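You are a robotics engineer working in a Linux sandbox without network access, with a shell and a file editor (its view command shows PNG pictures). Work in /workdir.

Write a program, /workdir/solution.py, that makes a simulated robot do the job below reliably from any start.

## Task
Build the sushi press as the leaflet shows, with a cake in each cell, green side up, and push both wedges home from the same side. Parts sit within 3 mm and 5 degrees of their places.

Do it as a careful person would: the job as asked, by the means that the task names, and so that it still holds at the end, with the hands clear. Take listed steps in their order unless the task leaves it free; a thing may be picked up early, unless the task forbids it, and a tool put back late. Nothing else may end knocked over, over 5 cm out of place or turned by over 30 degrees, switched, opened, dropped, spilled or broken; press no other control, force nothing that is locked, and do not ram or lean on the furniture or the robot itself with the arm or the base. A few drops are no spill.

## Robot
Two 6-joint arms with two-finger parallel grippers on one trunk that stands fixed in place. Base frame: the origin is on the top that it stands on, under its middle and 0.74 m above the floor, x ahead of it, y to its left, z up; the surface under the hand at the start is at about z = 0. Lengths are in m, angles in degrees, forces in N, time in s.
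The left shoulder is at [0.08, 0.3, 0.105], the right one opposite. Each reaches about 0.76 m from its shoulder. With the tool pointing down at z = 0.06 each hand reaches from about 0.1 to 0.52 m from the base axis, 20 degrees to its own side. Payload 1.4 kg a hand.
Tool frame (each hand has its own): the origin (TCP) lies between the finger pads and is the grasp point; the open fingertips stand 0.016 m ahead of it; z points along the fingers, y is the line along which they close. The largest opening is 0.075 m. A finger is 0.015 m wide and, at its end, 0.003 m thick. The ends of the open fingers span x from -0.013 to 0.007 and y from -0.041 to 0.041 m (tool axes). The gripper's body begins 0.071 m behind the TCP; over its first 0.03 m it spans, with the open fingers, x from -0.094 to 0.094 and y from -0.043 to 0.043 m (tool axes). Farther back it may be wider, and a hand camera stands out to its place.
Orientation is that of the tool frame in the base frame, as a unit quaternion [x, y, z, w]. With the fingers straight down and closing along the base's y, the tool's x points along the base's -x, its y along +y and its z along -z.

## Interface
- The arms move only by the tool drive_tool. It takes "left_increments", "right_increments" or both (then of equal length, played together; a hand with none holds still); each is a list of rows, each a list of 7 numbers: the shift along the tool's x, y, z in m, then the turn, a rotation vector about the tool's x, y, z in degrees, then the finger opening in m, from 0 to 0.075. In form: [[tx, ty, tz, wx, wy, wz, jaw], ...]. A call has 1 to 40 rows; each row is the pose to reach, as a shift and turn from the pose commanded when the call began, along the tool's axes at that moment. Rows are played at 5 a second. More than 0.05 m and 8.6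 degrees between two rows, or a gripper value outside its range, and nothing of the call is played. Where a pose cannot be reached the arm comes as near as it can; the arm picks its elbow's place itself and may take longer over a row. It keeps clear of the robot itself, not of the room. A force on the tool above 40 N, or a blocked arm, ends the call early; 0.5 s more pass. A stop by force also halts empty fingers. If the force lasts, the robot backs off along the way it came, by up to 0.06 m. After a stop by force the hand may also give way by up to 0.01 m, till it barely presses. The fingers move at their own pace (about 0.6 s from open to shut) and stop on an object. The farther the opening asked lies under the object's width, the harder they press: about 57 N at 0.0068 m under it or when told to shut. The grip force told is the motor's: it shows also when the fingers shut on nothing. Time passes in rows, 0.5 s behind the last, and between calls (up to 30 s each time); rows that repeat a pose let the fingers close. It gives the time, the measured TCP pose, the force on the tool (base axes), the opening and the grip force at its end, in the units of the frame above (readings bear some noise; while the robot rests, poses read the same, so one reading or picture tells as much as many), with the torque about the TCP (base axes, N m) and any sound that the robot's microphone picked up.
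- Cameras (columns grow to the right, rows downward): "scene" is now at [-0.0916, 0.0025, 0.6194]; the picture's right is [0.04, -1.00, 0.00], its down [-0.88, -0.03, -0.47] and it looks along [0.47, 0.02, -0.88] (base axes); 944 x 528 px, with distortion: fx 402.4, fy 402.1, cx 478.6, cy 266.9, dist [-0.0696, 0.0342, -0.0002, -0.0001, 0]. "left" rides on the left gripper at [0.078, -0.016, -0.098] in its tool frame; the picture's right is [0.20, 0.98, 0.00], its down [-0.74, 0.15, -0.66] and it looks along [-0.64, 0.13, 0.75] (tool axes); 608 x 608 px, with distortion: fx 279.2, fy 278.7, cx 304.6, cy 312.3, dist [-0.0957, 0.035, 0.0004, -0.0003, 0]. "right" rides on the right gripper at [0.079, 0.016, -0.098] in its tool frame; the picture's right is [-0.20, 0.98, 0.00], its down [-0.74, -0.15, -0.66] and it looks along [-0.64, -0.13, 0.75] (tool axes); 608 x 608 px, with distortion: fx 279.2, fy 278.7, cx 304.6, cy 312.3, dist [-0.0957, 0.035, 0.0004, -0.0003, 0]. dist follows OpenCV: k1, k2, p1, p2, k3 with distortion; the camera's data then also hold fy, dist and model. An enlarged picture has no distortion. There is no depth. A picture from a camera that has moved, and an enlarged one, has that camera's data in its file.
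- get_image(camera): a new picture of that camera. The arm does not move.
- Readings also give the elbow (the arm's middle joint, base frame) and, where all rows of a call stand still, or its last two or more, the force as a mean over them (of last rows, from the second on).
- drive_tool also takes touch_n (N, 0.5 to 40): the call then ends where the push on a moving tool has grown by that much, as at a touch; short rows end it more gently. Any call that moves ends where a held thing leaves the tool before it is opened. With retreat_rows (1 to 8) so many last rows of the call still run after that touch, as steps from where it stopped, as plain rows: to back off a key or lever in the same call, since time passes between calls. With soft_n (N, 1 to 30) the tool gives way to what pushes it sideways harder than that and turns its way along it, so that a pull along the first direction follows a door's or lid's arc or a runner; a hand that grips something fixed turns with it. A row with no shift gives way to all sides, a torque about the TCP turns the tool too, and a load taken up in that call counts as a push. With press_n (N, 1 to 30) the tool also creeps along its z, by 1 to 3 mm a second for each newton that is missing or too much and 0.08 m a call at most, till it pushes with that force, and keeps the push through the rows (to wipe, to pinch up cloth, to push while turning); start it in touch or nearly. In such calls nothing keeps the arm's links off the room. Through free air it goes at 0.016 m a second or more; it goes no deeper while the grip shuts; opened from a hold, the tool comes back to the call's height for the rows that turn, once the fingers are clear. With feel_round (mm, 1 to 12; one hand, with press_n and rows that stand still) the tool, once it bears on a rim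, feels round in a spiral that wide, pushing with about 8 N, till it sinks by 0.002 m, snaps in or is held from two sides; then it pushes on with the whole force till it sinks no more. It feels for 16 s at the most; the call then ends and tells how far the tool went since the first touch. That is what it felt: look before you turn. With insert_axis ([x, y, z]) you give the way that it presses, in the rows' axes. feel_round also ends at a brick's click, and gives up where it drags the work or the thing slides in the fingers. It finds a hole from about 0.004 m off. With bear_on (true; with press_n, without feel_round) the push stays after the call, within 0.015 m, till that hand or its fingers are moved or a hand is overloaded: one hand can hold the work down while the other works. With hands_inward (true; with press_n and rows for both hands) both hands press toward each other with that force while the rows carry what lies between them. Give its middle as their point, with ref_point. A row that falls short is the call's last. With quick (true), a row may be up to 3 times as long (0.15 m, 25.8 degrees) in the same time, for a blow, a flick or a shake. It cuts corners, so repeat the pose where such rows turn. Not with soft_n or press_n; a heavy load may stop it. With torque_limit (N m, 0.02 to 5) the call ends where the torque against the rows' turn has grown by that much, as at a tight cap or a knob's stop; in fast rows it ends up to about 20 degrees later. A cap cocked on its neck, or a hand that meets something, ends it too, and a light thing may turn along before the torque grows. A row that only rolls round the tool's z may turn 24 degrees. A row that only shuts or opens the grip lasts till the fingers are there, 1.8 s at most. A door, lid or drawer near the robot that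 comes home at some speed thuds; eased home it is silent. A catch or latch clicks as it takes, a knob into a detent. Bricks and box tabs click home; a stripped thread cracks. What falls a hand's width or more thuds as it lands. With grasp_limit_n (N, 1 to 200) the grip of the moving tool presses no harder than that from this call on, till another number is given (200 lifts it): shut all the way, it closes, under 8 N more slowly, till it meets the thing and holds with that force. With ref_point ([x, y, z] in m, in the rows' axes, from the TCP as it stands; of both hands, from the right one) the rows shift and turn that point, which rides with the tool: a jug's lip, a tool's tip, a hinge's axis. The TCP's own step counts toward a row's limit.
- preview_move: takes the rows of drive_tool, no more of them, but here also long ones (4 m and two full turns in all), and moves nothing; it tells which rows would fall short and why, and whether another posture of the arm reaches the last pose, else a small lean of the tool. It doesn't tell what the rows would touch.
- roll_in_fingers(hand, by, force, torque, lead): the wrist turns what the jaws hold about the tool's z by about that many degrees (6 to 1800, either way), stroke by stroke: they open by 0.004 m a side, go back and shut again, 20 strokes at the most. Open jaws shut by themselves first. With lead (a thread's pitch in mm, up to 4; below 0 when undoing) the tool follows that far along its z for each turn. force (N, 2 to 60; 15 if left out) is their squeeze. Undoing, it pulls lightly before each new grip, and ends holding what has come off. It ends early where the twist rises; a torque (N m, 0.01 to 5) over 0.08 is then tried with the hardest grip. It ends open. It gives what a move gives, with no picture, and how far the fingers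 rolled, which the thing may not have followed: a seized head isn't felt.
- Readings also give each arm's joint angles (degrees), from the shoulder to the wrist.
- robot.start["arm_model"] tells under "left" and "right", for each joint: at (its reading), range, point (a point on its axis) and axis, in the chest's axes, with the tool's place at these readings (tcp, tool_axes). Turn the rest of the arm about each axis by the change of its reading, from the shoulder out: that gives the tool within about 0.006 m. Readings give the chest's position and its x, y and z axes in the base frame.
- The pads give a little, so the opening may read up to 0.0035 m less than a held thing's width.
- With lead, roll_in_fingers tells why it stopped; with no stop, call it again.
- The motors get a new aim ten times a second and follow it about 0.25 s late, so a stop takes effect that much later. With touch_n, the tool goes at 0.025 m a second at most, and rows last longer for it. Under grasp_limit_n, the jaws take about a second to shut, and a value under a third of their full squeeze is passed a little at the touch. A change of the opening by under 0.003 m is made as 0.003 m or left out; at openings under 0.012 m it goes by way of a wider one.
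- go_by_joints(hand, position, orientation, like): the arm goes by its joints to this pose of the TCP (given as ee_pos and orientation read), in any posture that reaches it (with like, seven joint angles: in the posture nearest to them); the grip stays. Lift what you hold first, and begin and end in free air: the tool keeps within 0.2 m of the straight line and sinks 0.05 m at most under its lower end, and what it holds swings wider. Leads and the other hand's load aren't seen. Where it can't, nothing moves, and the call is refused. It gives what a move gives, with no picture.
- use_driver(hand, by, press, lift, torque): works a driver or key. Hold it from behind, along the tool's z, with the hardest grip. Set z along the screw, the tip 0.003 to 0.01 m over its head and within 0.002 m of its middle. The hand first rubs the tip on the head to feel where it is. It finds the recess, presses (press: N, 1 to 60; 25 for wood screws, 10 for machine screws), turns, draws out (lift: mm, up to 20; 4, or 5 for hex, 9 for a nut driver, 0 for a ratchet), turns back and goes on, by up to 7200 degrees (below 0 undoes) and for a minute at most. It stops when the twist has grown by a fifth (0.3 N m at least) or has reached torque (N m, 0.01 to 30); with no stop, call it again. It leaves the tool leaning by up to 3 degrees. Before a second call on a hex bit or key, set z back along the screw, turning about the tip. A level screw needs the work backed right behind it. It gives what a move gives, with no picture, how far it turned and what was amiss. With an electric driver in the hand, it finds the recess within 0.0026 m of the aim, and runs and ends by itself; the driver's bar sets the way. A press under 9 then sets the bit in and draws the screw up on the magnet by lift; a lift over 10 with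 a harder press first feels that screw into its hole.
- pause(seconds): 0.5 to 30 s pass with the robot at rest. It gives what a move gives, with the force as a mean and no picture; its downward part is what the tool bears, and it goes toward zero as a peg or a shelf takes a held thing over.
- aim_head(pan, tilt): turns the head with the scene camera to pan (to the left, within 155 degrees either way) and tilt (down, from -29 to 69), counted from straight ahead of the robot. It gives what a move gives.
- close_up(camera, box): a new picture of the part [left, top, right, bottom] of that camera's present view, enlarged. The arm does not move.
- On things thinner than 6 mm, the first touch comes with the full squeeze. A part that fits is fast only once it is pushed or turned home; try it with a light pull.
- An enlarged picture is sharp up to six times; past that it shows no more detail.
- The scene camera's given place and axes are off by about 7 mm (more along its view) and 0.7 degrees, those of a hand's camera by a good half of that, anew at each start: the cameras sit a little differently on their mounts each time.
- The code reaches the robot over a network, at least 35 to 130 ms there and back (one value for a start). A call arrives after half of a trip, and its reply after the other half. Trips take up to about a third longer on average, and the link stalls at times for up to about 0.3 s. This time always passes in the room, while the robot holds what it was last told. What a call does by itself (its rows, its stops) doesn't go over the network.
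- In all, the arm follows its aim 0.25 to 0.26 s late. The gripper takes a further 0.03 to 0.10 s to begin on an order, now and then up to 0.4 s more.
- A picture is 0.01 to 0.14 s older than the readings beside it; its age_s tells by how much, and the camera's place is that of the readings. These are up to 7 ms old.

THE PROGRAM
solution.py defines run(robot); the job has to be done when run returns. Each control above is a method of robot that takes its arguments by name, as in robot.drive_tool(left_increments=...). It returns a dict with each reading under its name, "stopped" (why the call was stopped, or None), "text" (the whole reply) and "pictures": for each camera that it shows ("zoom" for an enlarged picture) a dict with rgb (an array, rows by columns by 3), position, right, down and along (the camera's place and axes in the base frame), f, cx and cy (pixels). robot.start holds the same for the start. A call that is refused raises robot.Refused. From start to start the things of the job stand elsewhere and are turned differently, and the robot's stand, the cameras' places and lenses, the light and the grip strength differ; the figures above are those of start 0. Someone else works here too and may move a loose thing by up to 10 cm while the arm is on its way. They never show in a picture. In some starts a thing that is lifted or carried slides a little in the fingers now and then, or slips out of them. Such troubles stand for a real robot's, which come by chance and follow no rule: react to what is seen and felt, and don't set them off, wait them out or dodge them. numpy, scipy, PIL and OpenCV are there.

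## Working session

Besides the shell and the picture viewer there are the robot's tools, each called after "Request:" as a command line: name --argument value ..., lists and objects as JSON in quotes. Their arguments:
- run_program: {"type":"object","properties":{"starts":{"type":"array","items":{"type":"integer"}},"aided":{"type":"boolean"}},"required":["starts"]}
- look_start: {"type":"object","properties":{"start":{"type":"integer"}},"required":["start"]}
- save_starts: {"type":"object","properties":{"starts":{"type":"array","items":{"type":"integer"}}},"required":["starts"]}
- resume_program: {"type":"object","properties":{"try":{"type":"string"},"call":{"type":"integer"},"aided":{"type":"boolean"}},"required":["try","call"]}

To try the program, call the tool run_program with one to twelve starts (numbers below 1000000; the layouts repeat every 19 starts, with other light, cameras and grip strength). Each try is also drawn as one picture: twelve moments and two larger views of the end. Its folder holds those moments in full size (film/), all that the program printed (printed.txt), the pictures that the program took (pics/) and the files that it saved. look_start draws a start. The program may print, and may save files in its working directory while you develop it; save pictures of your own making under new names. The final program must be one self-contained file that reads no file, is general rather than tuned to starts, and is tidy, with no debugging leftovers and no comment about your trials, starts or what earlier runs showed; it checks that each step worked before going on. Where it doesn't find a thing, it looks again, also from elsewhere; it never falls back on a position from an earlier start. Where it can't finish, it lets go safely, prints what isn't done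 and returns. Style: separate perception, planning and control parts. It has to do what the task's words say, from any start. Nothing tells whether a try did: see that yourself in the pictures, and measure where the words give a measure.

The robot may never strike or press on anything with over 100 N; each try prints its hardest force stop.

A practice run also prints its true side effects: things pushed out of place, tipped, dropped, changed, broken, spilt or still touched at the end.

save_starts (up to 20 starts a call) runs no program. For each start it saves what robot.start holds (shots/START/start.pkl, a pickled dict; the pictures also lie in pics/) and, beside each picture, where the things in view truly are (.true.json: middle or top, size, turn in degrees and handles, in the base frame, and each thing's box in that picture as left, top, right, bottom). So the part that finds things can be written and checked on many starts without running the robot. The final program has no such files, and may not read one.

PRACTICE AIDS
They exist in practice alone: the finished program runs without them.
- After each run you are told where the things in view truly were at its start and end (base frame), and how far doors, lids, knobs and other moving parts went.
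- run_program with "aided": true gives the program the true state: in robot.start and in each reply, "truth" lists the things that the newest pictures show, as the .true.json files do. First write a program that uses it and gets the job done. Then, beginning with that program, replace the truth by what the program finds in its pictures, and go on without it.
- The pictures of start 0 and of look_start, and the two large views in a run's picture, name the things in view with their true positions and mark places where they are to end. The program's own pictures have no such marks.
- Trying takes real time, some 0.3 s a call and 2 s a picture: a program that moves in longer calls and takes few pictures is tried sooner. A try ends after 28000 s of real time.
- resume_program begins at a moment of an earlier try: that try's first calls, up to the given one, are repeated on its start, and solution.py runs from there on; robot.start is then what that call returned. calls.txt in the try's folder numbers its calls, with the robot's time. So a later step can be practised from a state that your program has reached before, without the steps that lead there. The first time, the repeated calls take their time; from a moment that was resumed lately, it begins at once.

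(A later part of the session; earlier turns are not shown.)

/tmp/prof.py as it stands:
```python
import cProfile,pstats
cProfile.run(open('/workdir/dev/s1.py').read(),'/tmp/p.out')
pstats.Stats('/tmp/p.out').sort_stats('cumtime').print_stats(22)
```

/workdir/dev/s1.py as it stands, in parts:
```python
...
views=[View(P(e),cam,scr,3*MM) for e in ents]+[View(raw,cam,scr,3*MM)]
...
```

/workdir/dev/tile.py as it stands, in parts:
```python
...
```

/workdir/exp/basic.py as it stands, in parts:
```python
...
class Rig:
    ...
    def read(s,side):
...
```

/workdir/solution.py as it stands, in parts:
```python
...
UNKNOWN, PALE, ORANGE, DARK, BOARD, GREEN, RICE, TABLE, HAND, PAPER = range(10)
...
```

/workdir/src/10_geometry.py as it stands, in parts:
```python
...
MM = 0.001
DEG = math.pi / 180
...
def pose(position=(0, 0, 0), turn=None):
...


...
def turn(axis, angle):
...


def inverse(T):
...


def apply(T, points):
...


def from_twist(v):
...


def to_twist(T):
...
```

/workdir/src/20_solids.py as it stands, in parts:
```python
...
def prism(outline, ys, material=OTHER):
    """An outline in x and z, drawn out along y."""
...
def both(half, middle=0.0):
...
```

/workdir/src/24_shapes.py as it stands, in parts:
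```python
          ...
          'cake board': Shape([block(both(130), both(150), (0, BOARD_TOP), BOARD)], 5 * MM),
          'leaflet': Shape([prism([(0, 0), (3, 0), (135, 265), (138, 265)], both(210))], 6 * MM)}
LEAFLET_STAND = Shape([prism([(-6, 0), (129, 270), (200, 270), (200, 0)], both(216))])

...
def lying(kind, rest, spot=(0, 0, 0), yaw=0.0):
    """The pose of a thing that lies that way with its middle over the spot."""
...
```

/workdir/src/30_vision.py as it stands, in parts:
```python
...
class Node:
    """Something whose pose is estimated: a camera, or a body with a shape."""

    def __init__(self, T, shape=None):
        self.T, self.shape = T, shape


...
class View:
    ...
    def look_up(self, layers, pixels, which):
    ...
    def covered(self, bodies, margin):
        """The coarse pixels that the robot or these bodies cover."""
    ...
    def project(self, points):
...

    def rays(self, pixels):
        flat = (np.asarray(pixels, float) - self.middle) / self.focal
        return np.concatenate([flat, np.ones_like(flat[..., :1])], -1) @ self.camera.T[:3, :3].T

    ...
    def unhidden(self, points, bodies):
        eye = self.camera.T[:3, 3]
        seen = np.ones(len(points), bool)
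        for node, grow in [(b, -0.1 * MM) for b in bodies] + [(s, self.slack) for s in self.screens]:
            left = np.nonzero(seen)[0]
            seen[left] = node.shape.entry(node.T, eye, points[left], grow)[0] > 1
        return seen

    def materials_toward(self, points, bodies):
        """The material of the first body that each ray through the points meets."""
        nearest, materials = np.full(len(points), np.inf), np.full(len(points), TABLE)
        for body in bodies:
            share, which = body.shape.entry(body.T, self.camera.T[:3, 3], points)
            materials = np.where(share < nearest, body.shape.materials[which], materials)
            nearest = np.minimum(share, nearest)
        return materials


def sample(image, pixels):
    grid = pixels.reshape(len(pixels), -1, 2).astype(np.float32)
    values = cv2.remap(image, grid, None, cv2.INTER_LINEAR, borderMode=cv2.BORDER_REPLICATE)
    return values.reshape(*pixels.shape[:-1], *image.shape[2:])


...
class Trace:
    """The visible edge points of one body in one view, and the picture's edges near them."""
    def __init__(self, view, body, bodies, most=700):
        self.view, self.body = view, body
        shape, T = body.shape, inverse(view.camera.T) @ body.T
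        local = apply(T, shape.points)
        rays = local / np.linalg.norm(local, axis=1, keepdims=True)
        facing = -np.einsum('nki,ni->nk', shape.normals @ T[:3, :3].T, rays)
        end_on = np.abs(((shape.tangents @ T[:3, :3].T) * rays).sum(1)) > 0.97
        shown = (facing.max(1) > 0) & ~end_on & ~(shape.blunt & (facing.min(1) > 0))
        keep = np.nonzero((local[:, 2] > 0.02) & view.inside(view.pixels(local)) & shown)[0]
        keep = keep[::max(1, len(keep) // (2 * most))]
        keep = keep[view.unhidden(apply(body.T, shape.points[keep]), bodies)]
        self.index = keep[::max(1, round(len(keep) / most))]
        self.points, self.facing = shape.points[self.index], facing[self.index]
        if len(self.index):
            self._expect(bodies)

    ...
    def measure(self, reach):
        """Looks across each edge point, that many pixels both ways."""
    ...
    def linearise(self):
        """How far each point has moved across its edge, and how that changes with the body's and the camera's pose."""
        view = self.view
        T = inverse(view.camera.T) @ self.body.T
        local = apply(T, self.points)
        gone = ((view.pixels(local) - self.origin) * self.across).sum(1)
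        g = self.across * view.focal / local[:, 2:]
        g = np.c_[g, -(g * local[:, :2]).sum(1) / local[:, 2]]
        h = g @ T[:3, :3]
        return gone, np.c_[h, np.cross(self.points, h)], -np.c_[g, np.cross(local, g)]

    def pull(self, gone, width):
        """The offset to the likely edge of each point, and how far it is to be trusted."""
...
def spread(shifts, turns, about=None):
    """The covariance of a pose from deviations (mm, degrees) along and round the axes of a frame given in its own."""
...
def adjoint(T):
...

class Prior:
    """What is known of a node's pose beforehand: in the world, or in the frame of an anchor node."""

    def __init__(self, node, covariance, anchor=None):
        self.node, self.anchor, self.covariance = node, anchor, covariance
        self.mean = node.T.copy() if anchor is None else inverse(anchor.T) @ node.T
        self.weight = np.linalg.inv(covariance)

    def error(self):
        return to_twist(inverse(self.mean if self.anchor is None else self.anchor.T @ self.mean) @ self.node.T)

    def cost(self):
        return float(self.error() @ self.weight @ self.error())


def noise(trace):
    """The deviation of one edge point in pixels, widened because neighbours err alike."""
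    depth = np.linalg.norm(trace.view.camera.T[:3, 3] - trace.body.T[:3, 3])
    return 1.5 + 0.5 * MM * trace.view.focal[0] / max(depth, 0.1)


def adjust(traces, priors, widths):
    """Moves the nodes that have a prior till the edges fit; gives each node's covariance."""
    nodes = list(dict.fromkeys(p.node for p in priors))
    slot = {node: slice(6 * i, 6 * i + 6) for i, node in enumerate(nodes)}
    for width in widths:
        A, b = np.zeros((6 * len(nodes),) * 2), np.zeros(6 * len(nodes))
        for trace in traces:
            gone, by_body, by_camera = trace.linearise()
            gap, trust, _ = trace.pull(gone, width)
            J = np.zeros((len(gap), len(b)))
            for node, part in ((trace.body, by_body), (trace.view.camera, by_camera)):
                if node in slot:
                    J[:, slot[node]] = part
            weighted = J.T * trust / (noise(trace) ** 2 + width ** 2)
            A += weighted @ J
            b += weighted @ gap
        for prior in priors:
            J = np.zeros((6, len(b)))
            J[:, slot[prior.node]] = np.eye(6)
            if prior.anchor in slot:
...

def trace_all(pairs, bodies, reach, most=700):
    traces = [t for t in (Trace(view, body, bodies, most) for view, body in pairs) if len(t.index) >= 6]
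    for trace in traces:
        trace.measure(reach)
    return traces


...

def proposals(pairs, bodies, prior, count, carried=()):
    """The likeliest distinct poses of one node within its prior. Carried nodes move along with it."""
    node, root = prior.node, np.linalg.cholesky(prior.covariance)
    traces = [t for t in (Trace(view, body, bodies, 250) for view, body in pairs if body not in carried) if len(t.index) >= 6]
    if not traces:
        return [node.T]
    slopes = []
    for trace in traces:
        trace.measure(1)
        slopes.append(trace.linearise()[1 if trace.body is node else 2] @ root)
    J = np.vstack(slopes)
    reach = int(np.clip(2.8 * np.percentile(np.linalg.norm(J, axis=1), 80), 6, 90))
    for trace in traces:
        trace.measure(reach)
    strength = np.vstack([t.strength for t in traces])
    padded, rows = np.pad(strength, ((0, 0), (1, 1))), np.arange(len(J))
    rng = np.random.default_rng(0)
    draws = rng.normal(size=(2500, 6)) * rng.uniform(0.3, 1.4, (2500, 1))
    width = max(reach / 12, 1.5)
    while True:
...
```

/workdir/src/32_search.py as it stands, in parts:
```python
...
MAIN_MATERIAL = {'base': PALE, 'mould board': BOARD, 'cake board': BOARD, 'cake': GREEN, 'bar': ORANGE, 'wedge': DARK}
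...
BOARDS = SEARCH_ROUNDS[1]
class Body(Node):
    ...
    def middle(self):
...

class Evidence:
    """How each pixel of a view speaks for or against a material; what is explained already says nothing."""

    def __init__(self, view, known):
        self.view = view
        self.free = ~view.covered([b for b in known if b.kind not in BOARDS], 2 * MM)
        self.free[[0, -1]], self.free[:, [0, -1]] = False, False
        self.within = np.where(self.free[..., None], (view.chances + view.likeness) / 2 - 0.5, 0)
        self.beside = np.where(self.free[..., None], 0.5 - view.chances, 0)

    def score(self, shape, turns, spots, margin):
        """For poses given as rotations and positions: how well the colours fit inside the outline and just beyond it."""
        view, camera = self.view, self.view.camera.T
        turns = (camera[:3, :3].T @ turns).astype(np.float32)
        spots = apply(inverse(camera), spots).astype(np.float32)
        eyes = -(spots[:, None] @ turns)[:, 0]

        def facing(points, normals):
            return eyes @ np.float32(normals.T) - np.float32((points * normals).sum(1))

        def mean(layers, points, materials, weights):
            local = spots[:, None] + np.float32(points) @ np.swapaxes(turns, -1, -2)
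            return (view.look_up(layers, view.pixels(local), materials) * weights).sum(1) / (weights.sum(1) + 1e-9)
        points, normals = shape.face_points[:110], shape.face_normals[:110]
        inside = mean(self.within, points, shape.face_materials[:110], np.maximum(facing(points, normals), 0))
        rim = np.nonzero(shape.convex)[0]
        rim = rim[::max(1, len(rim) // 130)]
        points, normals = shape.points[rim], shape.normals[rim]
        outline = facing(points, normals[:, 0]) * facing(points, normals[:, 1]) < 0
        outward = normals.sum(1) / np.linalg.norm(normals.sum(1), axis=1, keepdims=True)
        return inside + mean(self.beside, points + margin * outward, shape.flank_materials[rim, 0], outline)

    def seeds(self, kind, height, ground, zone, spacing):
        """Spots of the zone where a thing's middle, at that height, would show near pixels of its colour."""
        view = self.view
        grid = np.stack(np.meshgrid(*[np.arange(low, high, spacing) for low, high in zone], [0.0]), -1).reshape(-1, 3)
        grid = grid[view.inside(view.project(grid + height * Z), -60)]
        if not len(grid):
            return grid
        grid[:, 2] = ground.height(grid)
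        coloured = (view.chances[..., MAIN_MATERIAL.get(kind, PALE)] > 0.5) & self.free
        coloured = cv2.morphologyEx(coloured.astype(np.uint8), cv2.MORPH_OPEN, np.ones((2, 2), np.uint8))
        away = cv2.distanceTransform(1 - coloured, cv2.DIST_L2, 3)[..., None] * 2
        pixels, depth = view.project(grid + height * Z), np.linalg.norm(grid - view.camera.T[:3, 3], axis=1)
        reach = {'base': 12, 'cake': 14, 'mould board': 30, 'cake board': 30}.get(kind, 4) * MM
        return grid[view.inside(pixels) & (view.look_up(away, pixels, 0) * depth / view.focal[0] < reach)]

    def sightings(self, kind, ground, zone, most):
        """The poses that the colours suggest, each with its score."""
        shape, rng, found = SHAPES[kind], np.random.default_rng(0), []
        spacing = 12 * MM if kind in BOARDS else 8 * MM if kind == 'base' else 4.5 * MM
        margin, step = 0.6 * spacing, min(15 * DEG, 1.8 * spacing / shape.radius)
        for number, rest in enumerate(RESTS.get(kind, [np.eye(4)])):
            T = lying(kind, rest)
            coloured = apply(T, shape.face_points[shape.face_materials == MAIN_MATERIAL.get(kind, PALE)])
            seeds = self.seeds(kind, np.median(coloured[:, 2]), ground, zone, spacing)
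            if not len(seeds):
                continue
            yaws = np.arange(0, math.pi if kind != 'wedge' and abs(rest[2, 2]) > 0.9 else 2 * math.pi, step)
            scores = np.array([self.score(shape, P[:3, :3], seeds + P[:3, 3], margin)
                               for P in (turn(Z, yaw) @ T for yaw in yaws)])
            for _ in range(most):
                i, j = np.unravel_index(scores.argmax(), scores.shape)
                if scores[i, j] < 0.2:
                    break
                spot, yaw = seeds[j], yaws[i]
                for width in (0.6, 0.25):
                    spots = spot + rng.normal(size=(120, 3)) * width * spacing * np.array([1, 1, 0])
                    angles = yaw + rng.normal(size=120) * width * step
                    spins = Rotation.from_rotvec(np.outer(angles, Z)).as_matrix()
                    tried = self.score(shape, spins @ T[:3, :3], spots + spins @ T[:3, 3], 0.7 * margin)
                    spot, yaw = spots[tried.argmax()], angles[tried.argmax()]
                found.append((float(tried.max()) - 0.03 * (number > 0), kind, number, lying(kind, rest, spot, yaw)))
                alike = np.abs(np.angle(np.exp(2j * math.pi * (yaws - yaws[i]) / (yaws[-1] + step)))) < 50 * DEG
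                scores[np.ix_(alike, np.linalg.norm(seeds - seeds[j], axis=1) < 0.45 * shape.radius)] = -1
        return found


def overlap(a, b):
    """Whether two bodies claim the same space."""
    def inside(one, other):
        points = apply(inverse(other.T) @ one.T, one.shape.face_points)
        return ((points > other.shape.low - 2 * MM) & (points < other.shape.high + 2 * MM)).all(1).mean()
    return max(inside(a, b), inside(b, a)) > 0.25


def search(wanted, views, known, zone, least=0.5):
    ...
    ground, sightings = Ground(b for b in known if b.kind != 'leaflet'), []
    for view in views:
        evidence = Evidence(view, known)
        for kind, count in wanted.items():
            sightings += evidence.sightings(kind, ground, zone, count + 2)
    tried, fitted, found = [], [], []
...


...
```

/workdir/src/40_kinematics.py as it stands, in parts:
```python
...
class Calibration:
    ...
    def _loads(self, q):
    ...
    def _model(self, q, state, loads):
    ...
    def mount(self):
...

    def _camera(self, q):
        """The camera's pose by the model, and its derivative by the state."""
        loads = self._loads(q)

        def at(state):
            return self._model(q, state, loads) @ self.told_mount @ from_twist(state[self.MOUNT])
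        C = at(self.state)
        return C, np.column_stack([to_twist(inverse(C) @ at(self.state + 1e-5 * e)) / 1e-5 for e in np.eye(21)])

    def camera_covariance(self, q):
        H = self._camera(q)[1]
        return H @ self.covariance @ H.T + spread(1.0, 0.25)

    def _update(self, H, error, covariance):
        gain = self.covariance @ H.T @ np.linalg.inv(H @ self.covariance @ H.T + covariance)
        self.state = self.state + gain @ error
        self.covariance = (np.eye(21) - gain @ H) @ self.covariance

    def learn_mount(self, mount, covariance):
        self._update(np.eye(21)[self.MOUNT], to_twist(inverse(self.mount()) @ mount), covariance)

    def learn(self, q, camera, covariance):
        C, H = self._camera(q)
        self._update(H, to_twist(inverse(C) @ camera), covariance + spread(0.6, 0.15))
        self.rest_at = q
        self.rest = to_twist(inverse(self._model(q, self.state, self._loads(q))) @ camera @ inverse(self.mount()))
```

```bash
cd /workdir && python3 - <<'E'
import re
s=open('src/32_search.py').read()
a=s.index('class Evidence:'); b=s.index('def overlap(a, b):')
new='''class Evidence:
    """How each pixel of a view speaks for or against a material; what is explained already says nothing."""

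    def __init__(self, view, known, sharper):
        self.view, self.sharper = view, sharper
        self.free = ~view.covered([b for b in known if b.kind not in BOARDS], 2 * MM)
        self.free[[0, -1]], self.free[:, [0, -1]] = False, False
        self.within, self.beside = (np.vstack(np.moveaxis(layers, -1, 0) * self.free)
                                    for layers in ((view.chances + view.likeness) / 2 - 0.5, 0.5 - view.chances))

    def score(self, shape, turns, spots, margin, detail):
        """For poses given as rotations and positions: how well the colours fit inside the outline and just beyond it."""
        view, camera, height = self.view, self.view.camera.T, len(self.free)
        turns, spots = camera[:3, :3].T @ turns, apply(inverse(camera), spots)
        eyes = np.float32(-(spots[:, None] @ turns)[:, 0])
        lens = np.array([[view.focal[0], 0, view.middle[0]], [0, view.focal[1], view.middle[1]], [0, 0, 2]])
        turns, spots = np.float32(lens @ turns), np.float32(spots @ lens.T)

        def facing(points, normals):
            return eyes @ np.float32(normals.T) - np.float32((points * normals).sum(1))

        def mean(layers, points, materials, weights):
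            u, v, w = (spots[:, k, None] + turns[..., k, :] @ np.float32(points.T) for k in range(3))
            values = cv2.remap(layers, u / w, np.clip(v / w, 0, height - 1) + np.float32(materials * height), cv2.INTER_NEAREST)
            return np.einsum('ij,ij->i', values, weights) / (weights.sum(1) + 1e-9)
        points, normals = shape.face_points[:detail], shape.face_normals[:detail]
        inside = mean(self.within, points, shape.face_materials[:detail], np.maximum(facing(points, normals), 0))
        rim = np.nonzero(shape.convex)[0]
        rim = rim[::max(1, round(0.8 * len(rim) / detail))]
        points, normals = shape.points[rim], shape.normals[rim]
        outline = np.float32(facing(points, normals[:, 0]) * facing(points, normals[:, 1]) < 0)
        outward = normals.sum(1) / np.linalg.norm(normals.sum(1), axis=1, keepdims=True)
        return inside + mean(self.beside, points + margin * outward, shape.flank_materials[rim, 0], outline)

    def seeds(self, kind, height, ground, zone, spacing):
        """Spots of the zone where a thing's middle, at that height, would show near pixels of its colour."""
        view = self.view
        coloured = (view.chances[..., MAIN_MATERIAL.get(kind, PALE)] > 0.5) & self.free
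        coloured = cv2.morphologyEx(coloured.astype(np.uint8), cv2.MORPH_OPEN, np.ones((2, 2), np.uint8))
        grid = np.stack(np.meshgrid(*[np.arange(low, high, spacing) for low, high in zone], [0.0]), -1).reshape(-1, 3)
        grid = grid[view.inside(view.project(grid + height * Z), -60)]
        for other in self.sharper:
            grid = grid[~other.inside(other.project(grid + height * Z), 50)]
        if not len(grid) or not coloured.any():
            return grid[:0]
        grid[:, 2] = ground.height(grid)
        away = cv2.distanceTransform(1 - coloured, cv2.DIST_L2, 3)[..., None] * 2
        pixels, depth = view.project(grid + height * Z), np.linalg.norm(grid - view.camera.T[:3, 3], axis=1)
        reach = {'base': 12, 'cake': 8, 'mould board': 30, 'cake board': 30}.get(kind, 3) * MM
        return grid[view.inside(pixels) & (view.look_up(away, pixels, 0) * depth / view.focal[0] < reach)][:30000]

    def sightings(self, kind, ground, zone, most):
        """The poses that the colours suggest, each with its score."""
        shape, rng, found = SHAPES[kind], np.random.default_rng(0), []
        spacing = 15 * MM if kind in BOARDS else 10 * MM if kind == 'base' else 5.5 * MM
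        margin, step = 0.6 * spacing, min(15 * DEG, 2 * spacing / shape.radius)
        for number, rest in enumerate(RESTS.get(kind, [np.eye(4)])):
            T = lying(kind, rest)
            coloured = apply(T, shape.face_points[shape.face_materials == MAIN_MATERIAL.get(kind, PALE)])
            seeds = self.seeds(kind, np.median(coloured[:, 2]), ground, zone, spacing)
            if not len(seeds):
                continue
            yaws = np.arange(0, math.pi if kind != 'wedge' and abs(rest[2, 2]) > 0.9 else 2 * math.pi, step)
            scores = np.array([self.score(shape, P[:3, :3], seeds + P[:3, 3], margin, 64)
                               for P in (turn(Z, yaw) @ T for yaw in yaws)])
            for _ in range(most):
                i, j = np.unravel_index(scores.argmax(), scores.shape)
                if scores[i, j] < 0.2:
                    break
                spot, yaw = seeds[j], yaws[i]
                for width in (0.6, 0.25):
                    spots = spot + rng.normal(size=(120, 3)) * width * spacing * np.array([1, 1, 0])
                    angles = yaw + rng.normal(size=120) * width * step
                    spins = Rotation.from_rotvec(np.outer(angles, Z)).as_matrix()
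                    tried = self.score(shape, spins @ T[:3, :3], spots + spins @ T[:3, 3], 0.6 * margin, 150)
                    spot, yaw = spots[tried.argmax()], angles[tried.argmax()]
                found.append((float(tried.max()) - 0.03 * (number > 0), kind, number, lying(kind, rest, spot, yaw)))
                alike = np.abs(np.angle(np.exp(2j * math.pi * (yaws - yaws[i]) / (yaws[-1] + step)))) < 50 * DEG
                scores[np.ix_(alike, np.linalg.norm(seeds - seeds[j], axis=1) < 0.45 * shape.radius)] = -1
        return found


'''
s=s[:a]+new+s[b:]
s=s.replace('''    for view in views:
        evidence = Evidence(view, known)
''','''    for number, view in enumerate(views):
        evidence = Evidence(view, known, [v for v in views[:number] if v.camera is view.camera])
''')
open('src/32_search.py','w').write(s)
E
python3 /tmp/prof.py 2>&1 | cut -c1-150 | tail -62
```

```text
[array([113.19, 112.56, 112.25], dtype=float32), array([104.22, 103.55, 105.07], dtype=float32), array([123.47, 123.38, 123.3 ], dtype=float32), array
0.977689266204834
(0.773197810567173, 4339)
(0.772988937054966, 4337) [ 0.09 -0.12  0.1  -0.16 -0.09  0.07]
(0.8678662708084632, 478) [0.16 0.02 0.  ] [-0.11  3.08 -0.03]
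base         q 0.69 [-2.55 -5.68 -0.  ] yaw 94.7 -85 tilt 0.0 0
  4.9s
mould board  q 0.63 [-1.58 -6.29 -5.85] yaw -179.4 -89 tilt 0.7 0
  5.1s
long wall    q 0.74 [-1.16 -5.37 -1.95] yaw 90.6 -89 tilt 0.0 0
long wall    q 0.74 [-1.29 -5.26 -1.2 ] yaw 90.6 -89 tilt 0.3 0
lid          q 0.69 [-0.2  -9.12 -6.91] yaw 87.2 -92 tilt 1.2 0
bar          q 0.63 [-42.97  -9.49  -7.9 ] yaw 178.5 -2 tilt 0.8 0
cake         q 0.60 [-3.52 -5.71 -0.93] yaw 71.9 -108 tilt 1.2 0
cake         q 0.54 [ -1.9  -10.97  -8.73] yaw 14.9 -164 tilt 0.8 0
cake         q 0.52 [-3.89 -6.65 -1.88] yaw 93.7 92 tilt 3.4 0
  16.4s
end wall     q 0.73 [-4.46 -7.75 -0.35] yaw 72.7 73 tilt 0.5 0
divider      q 0.70 [-1.02 -4.82 -3.01] yaw 0.6 1 tilt 0.4 0
divider      q 0.69 [-1.76 -5.19 -2.41] yaw 0.5 1 tilt 0.5 0
end wall     q 0.61 [-0.63 -4.09 -3.38] yaw -98.6 -98 tilt 90.4 90
  8.5s
wedge        q 0.68 [-4.96 -6.28 -0.46] yaw 172.5 171 tilt 3.1 0
wedge        q 0.57 [ 0.15 -8.32 -8.04] yaw 127.5 128 tilt 1.0 0
  11.0s
Sat Dec 26 01:26:26 2026    /tmp/p.out

         12340595 function calls (12301851 primitive calls) in 53.273 seconds

   Ordered by: cumulative time
   List reduced from 2502 to 22 due to restriction <22>

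   ncalls  tottime  percall  cumtime  percall filename:lineno(function)
    409/1    0.013    0.000   53.297   53.297 {built-in method builtins.exec}
        5    0.029    0.006   44.314    8.863 /workdir/src/32_search.py:144(search)
      106    0.022    0.000   34.573    0.326 /workdir/src/30_vision.py:344(locate)
      416    0.007    0.000   22.626    0.054 /workdir/src/30_vision.py:299(refine)
      416    0.030    0.000   13.890    0.033 /workdir/src/30_vision.py:286(trace_all)
     2674    0.856    0.000   12.793    0.005 /workdir/src/30_vision.py:140(__init__)
      106    3.929    0.037   11.665    0.110 /workdir/src/30_vision.py:306(proposals)
     2496    0.025    0.000    9.974    0.004 /workdir/src/30_vision.py:287(<genexpr>)
    73255    4.937    0.000    9.476    0.000 /workdir/src/20_solids.py:105(entry)
      416    0.643    0.002    8.728    0.021 /workdir/src/30_vision.py:256(adjust)
       50    0.292    0.006    8.378    0.168 /workdir/src/32_search.py:105(sightings)
     2674    0.954    0.000    7.701    0.003 /workdir/src/30_vision.py:107(unhidden)
     1730    1.436    0.001    5.759    0.003 /workdir/src/30_vision.py:183(measure)
     4554    0.823    0.000    5.035    0.001 /workdir/src/32_search.py:64(score)
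    10081    0.615    0.000    4.881    0.000 /workdir/src/30_vision.py:204(linearise)
   381765    4.845    0.000    4.845    0.000 {method 'reduce' of 'numpy.ufunc' objects}
        1    0.000    0.000    4.608    4.608 /workdir/src/24_shapes.py:1(<module>)
       23    0.016    0.001    4.578    0.199 /workdir/src/20_solids.py:46(__init__)
       11    0.645    0.059    4.540    0.413 /workdir/src/20_solids.py:63(_find_edges)
     1470    0.176    0.000    3.153    0.002 /workdir/src/30_vision.py:164(_expect)
     9108    0.669    0.000    2.995    0.000 /workdir/src/32_search.py:75(mean)
```

```bash
cd /workdir && python3 dev/tile.py 2 0.9 0.8 shots/0/pics/000_scene.png shots/6/pics/000_scene.png shots/10/pics/000_scene.png shots/13/pics/000_scene.png; python3 - <<'E'
import json,glob
for s in (0,6,10,13):
    seen={}
    for c in ('scene','left','right'):
        for t in json.load(open(f'/workdir/shots/{s}/pics/000_{c}.true.json'))['things']: seen[(t['name'],tuple(t.get('centre',t.get('top',[0]))))]=t
    b=[t for t in seen.values() if t['name']=='sushi press base'][0]
    print(s,b['centre'])
    for t in seen.values():
        if not any(k in t['name'] for k in ('wall','divider','cake','lid','bar','wedge','sushi')): print('   ',t['name'],t.get('centre'),t.get('size'),t.get('foot_top_z'))
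E
```

```text
0 [0.328, 0.007, 0.07]
6 [0.375, -0.04, 0.07]
10 [0.375, -0.14, 0.07]
13 [0.375, -0.24, 0.07]
```

View /workdir/dev/a.png

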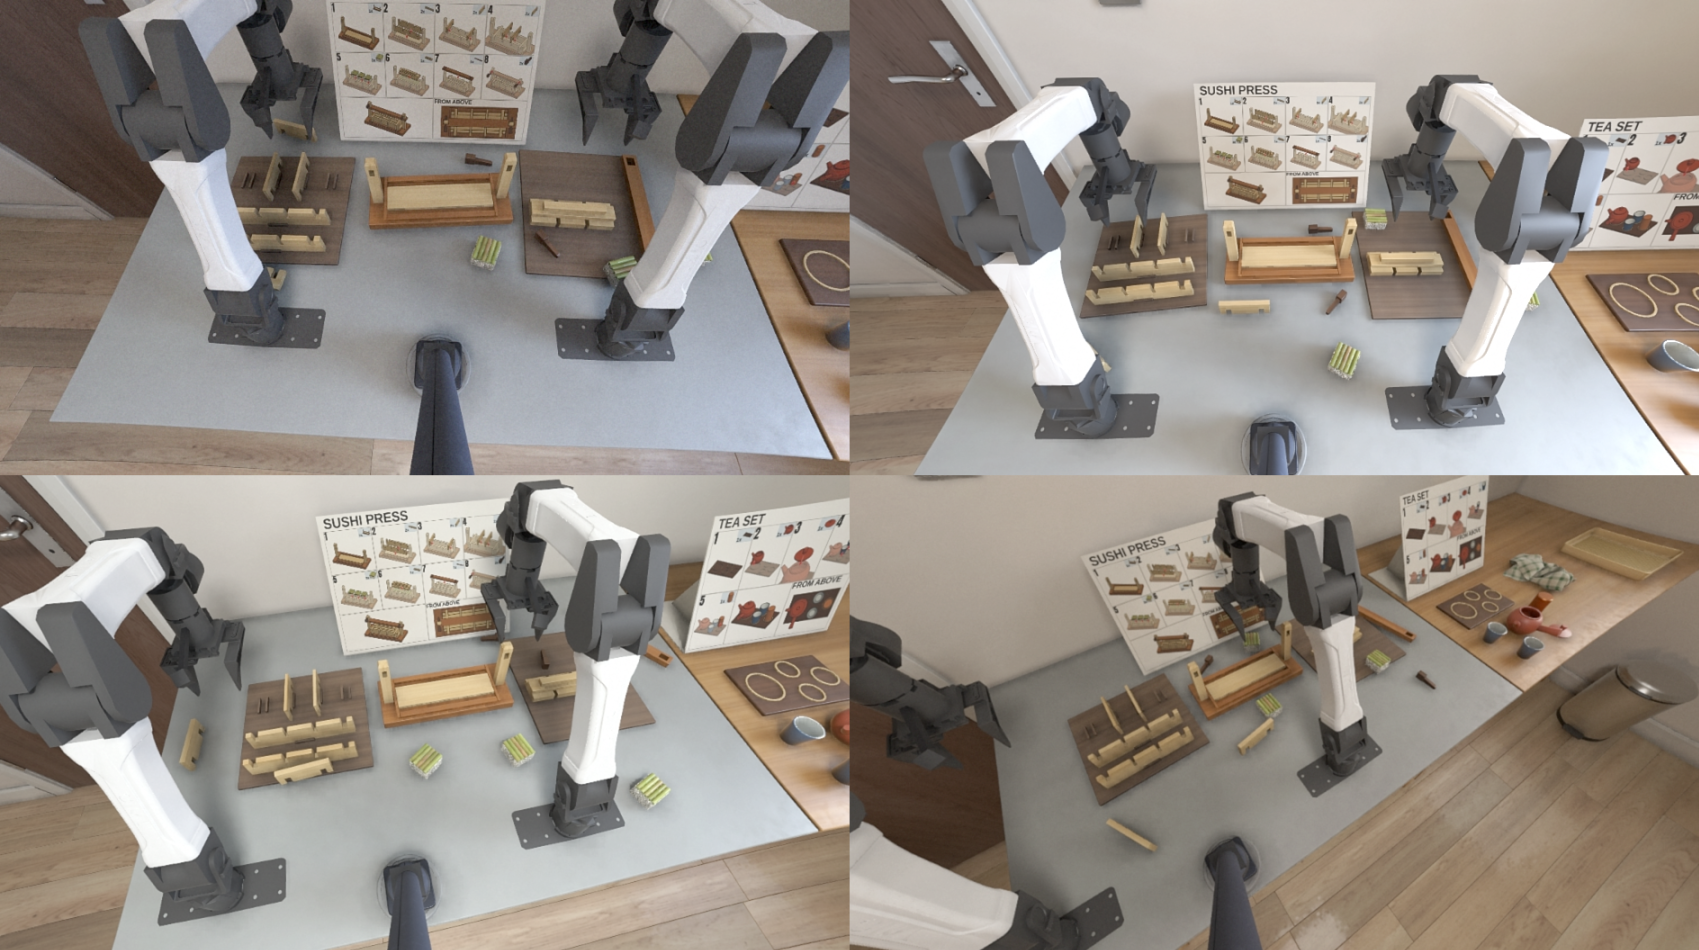

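```bash
cd /workdir && cp -r src old/src_v1 && python3 - <<'E'
s=open('src/30_vision.py').read()
def rep(a,b):
    global s
    assert s.count(a)==1,(a,s.count(a)); s=s.replace(a,b)
rep('''    """Something whose pose is estimated: a camera, or a body with a shape."""

    def __init__(self, T, shape=None):
        self.T, self.shape = T, shape
''','''    """Something whose pose is estimated: a camera, or a body with a shape. It may ride on another node."""

    def __init__(self, local, shape=None, carrier=None):
        self.local, self.shape, self.carrier = local, shape, carrier

    @property
    def T(self):
        return self.local if self.carrier is None else self.carrier.T @ self.local

    @T.setter
    def T(self, T):
        self.local = T if self.carrier is None else inverse(self.carrier.T) @ T

    def ride_on(self, carrier):
        T = self.T
        self.carrier = carrier
        self.T = T
''')
rep('''        """How far each point has moved across its edge, and how that changes with the body's and the camera's pose."""
        view = self.view
        T = inverse(view.camera.T) @ self.body.T
''','''        """How far each point has moved across its edge, and how that changes with the pose of each node concerned."""
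        view, body = self.view, self.body
        T = inverse(view.camera.T) @ body.T
''')
rep('''        return gone, np.c_[h, np.cross(self.points, h)], -np.c_[g, np.cross(local, g)]
''','''        slopes = {body: np.c_[h, np.cross(self.points, h)], view.camera: -np.c_[g, np.cross(local, g)]}
        if body.carrier is not None:
            slopes[body.carrier] = slopes.get(body.carrier, 0) + slopes[body] @ adjoint(inverse(body.local))
        return gone, slopes
''')
a=s.index('class Prior:'); b=s.index('def trace_all')
s=s[:a]+'''class Prior:
    """What is known of a node's pose beforehand."""

    def __init__(self, node, covariance):
        self.node, self.mean, self.covariance, self.weight = node, node.T, covariance, np.linalg.inv(covariance)

    def error(self):
        return to_twist(inverse(self.mean) @ self.node.T)

    def cost(self):
        return float(self.error() @ self.weight @ self.error())


def noise(trace):
    """The deviation of one edge point in pixels, widened because neighbours err alike."""
    depth = np.linalg.norm(trace.view.camera.T[:3, 3] - trace.body.T[:3, 3])
    return (1.2 + 0.4 * MM * trace.view.focal[0] / max(depth, 0.1)) * max(1.0, len(trace.index) / 150) ** 0.5


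def adjust(traces, priors, widths):
    """Moves the nodes that have a prior till the edges fit; gives each node's covariance."""
    span = {prior.node: slice(6 * i, 6 * i + 6) for i, prior in enumerate(priors)}
    for width in widths:
        A, b = np.zeros((6 * len(span),) * 2), np.zeros(6 * len(span))
        for trace in traces:
            gone, slopes = trace.linearise()
            gap, trust, _ = trace.pull(gone, width)
            for node in span.keys() & slopes.keys():
                weighted = slopes[node].T * trust / (noise(trace) ** 2 + width ** 2)
                b[span[node]] += weighted @ gap
                for other in span.keys() & slopes.keys():
                    A[span[node], span[other]] += weighted @ slopes[other]
        for prior in priors:
            A[span[prior.node], span[prior.node]] += prior.weight
            b[span[prior.node]] -= prior.weight @ prior.error()
        step = np.linalg.solve(A, b)
        for node, part in span.items():
            node.T = node.T @ from_twist(step[part])
    C = np.linalg.inv(A)
    return {node: C[part, part] for node, part in span.items()}


'''+s[b:]
rep('''def proposals(pairs, bodies, prior, count, carried=()):
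    """The likeliest distinct poses of one node within its prior. Carried nodes move along with it."""
    node, root = prior.node, np.linalg.cholesky(prior.covariance)
    traces = [t for t in (Trace(view, body, bodies, 250) for view, body in pairs if body not in carried) if len(t.index) >= 6]
    if not traces:
        return [node.T]
    slopes = []
    for trace in traces:
        trace.measure(1)
        slopes.append(trace.linearise()[1 if trace.body is node else 2] @ root)
    J = np.vstack(slopes)
''','''def proposals(pairs, bodies, prior, count):
    """The likeliest distinct poses of one node within its prior."""
    node, root = prior.node, np.linalg.cholesky(prior.covariance)
    traces = trace_all(pairs, bodies, 1, max(60, 360 // len(pairs)))
    if not traces:
        return [node.T]
    J = np.vstack([trace.linearise()[1][node] for trace in traces]) @ root
''')
rep('''        shape, T = body.shape, inverse(view.camera.T) @ body.T
        local = apply(T, shape.points)
        rays''','''        shape, T = body.shape, inverse(view.camera.T) @ body.T
        local = apply(T, shape.points)
        rays''')
rep('''    traces = [t for t in (Trace(view, body, bodies, most) for view, body in pairs) if len(t.index) >= 6]
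''','''    traces = [Trace(view, body, bodies, most) for view, body in pairs if view.shows(body)]
    traces = [trace for trace in traces if len(trace.index) >= 6]
''')
rep('''    def rays(self, pixels):''','''    def shows(self, body):
        return self.inside(self.project(apply(body.T, body.shape.points[::8]))).any()

    def rays(self, pixels):''')
rep('''        eye = self.camera.T[:3, 3]
        seen = np.ones(len(points), bool)
        for node, grow in [(b, -0.1 * MM) for b in bodies] + [(s, self.slack) for s in self.screens]:
            left = np.nonzero(seen)[0]
''','''        eye = self.camera.T[:3, 3]
        seen = np.ones(len(points), bool)
        for node, grow in ([(b, -0.1 * MM) for b in in_the_way(bodies, eye, points)]
                           + [(s, self.slack) for s in in_the_way(self.screens, eye, points)]):
            left = np.nonzero(seen)[0]
''')
rep('''        for body in bodies:
            share, which''','''        for body in in_the_way(bodies, self.camera.T[:3, 3], points):
            share, which''')
rep('''def sample(image, pixels):''','''def in_the_way(nodes, eye, points):
    """The nodes that the rays from the eye through the points may meet."""
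    if not len(points) or not nodes:
        return []
    rays = (points - eye) / np.linalg.norm(points - eye, axis=1, keepdims=True)
    centres = np.array([apply(node.T, node.shape.centre) for node in nodes]) - eye
    reach = np.array([node.shape.radius for node in nodes]) + 6 * MM
    met = (centres ** 2).sum(1) - np.maximum((rays @ centres.T).max(0), 0) ** 2 < reach ** 2
    return [node for node, near in zip(nodes, met) if near]


def sample(image, pixels):''')
open('src/30_vision.py','w').write(s)

s=open('src/24_shapes.py').read()
rep("prism([(0, 0), (3, 0), (135, 265), (138, 265)], both(210))","prism([(0, 0), (3, 0), (149, 258), (152, 258)], both(210))")
rep("prism([(-6, 0), (129, 270), (200, 270), (200, 0)], both(216))","prism([(-5, 0), (144, 264), (200, 264), (200, 0)], both(216))")
open('src/24_shapes.py','w').write(s)

s=open('src/40_kinematics.py').read()
a=s.index('    def _camera(self, q):')
s=s[:a]+'''    def _camera(self, q):
        """The camera's pose by the model, its derivative by the state, and its covariance."""
        loads = self._loads(q)

        def at(state):
            return self._model(q, state, loads) @ self.told_mount @ from_twist(state[self.MOUNT])
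        C = at(self.state)
        H = np.column_stack([to_twist(inverse(C) @ at(self.state + 1e-5 * e)) / 1e-5 for e in np.eye(21)])
        return C, H, H @ self.covariance @ H.T + spread(0.8, 0.2)

    def expected_camera(self, q):
        C, _, S = self._camera(q)
        return C, S

    def learn(self, q, camera, covariance):
        """Takes in the camera's pose and covariance as fitted with the expected camera for a prior."""
        C, H, S = self._camera(q)
        gain = self.covariance @ H.T @ np.linalg.inv(S)
        self.state = self.state + gain @ to_twist(inverse(C) @ camera)
        self.covariance = self.covariance - gain @ (S - covariance) @ gain.T + np.diag((0.02 * self.DEVIATIONS) ** 2)
        self.pin(q, camera)

    def pin(self, q, camera):
        self.rest_at = q
        self.rest = to_twist(inverse(self._model(q, self.state, self._loads(q))) @ camera @ inverse(self.mount()))

    def learn_mount(self, mount, covariance):
        H = np.eye(21)[self.MOUNT]
        gain = self.covariance @ H.T @ np.linalg.inv(H @ self.covariance @ H.T + covariance)
        self.state = self.state + gain @ to_twist(inverse(self.mount()) @ mount)
        self.covariance = self.covariance - gain @ H @ self.covariance

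'''
open('src/40_kinematics.py','w').write(s)
E
cat dev/f6.py | head -60; sed -n 1,40p exp/e2.py | head -60
```

```text
src=open('/workdir/dev/f5.py').read()
exec(src.split("if __name__")[0])
def o(k,u,dx=0): return (np.array(u)-(dx,0))*.8+np.array([k%3,(k%9)//3])*486.4
A=[('132,-pd,m0',(106,203)),('112,-pd,m0',(268,153)),('122+mw,-pd,m0',(153,191)),('122-mw,-pd,m0',(229,165)),('122+mw,-pd,m1',(222,357)),('122-mw,-pd,m1',(292,334)),('132,-pd,m1',(184,370)),('112,-pd,m1',(332,320)),('132,-pd,t0',(224,464)),('112,-pd,t0',(367,412)),('122+tw,-td,140',(267,502)),('122-tw,-td,140',(368,468))]
B=[('132,-pd,m0',(713,267)),('112,-pd,m0',(822,207)),('132,pd,m0',(705,358)),('122+mw,-pd,m0',(744,254)),('122-mw,-pd,m0',(797,222)),('122+mw,-pd,m1',(832,361)),('122-mw,-pd,m1',(880,330)),('132,-pd,m1',(805,380)),('112,-pd,m1',(905,315)),('132,-pd,t0',(856,448)),('112,-pd,t0',(960,378)),('132,pd,t0',(830,510)),('122+tw,-td,140',(893,505)),('122-tw,-td,140',(965,445)),('122+tw,td,140',(876,528))]
V=bundle(TT(tr['sushi press base'][0]),dict(pd=8,m0=102,m1=121,mw=4.7,t0=133,tw=7,td=5),{16:[(e,o(16,u)) for e,u in A],17:[(e,o(17,u,608)) for e,u in B]})
s=src.split("if __name__=='__main__':")[1].strip().replace('fx0=80,fy0=26,fx=81,fy=27,','').replace('fx0','81').replace('fy0','27').replace('fx','81').replace('fy','27')
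V=eval(s)
body=Node(TT(tr['pressing lid'][0]));body.name='lid'
par=dict(P0['lid'],fx=25,fy=27,fz=14,by=15,bz=25,hx=60,hy=8)
pairs=[(v,body) for v in V.values()]
par=fit_params('lid',par,'fz,fin,fin2,bx,by,bz,hx,hy'.split(','),pairs,[],[Prior(v.camera,spread(8,2.5)) for v in V.values()],reaches=(14,10,8,5))
cv2.imwrite('dev/m0.png',tile([draw(v,[body]) for v,b in pairs],3,1,.75))
def run(robot):
    g=Rig(robot)
    tr={}
    for t in robot.start['truth']: tr.setdefault(t['name'],[]).append(t)
    for side,s in (('left',1),('right',-1)):
        g.to(side,frame((0.36,0.3*s,0.15),-Z,Y))
        g.joints(side,tool_pose(side,np.array([100*s,-30,40,60,0,0])*DEG))
    g.head(0,50)
    sc=g.pic('scene','all')
    b=np.array(tr['sushi press base'][0]['centre'])
    def z(c,r,tag): g.zoom('scene',box_of(sc,cube(c,np.array(r)),2),tag)
    z(b,[.06,.14,.07],'base')
    z(b+[0,.09,-.05],[.06,.06,.02],'baseL'); z(b+[0,-.09,-.05],[.06,.06,.02],'baseR')
    z(b+[0,.125,.04],[.02,.02,.03],'postL'); z(b+[0,-.125,.04],[.02,.02,.03],'postR')
    z([0.58,-0.14,0.05],[.02,.09,.03],'plan')
    for n in ('long mould wall','thick end wall','thin divider','pressing lid','cross bar','wedge','knotweed sushi cake'):
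        for t in tr[n][:2]:
            a=t['yaw']*DEG
            P=apply(pose(t['centre'],rotation(Z*a)),cube([0,0,0],np.array(t['size'])/2+.005))
            g.zoom('scene',box_of(sc,P,2),n)
    pickle.dump(robot.start['truth'],open('truth.pkl','wb'))
    # hand views round the press
    rng=np.random.default_rng(1)
    for side,s in (('left',1),('right',-1)):
        g.joints(side,tool_pose(side,np.array([-20*s,-10,10,60,0,0])*DEG))
        n=0
        while n<22:
            p=b+np.array([rng.uniform(-.12,.08),rng.uniform(-.12,.16)*s,rng.uniform(.11,.17)])
            zd=unit([rng.uniform(-.3,.7),rng.uniform(-.7,.3)*s,-1])
            T=frame(p,zd,Y)@turn(Z,rng.uniform(-180,180)*DEG)
            q=joint_angles(side,T)
            if joint_margin(q)<4*DEG: continue
            cam=apply(T,[0.078,0,-0.098]); al=T[:3,:3]@unit([-.64,-.13*-s,.75])
            fw=unit(b-[0,0,.04]-cam)
            if fw@al<.8 or fw@(T[:3,:3]@X)<-.62: continue
            q0=joint_angles(side,g.cmd[side])
            pts=np.array([[0,0,.016],[.1,0,-.1],[-.1,.07,-.05],[-.1,-.07,-.05]])
            W=np.concatenate([apply(tool_pose(side,q0+(q-q0)*k/10),pts) for k in range(11)])
            if W[:,2].min()<.155 or W[:,0].max()>.55: continue
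            g.joints(side,T); g.path(side,[T]*2); g.pic(side,'cal'); n+=1
```

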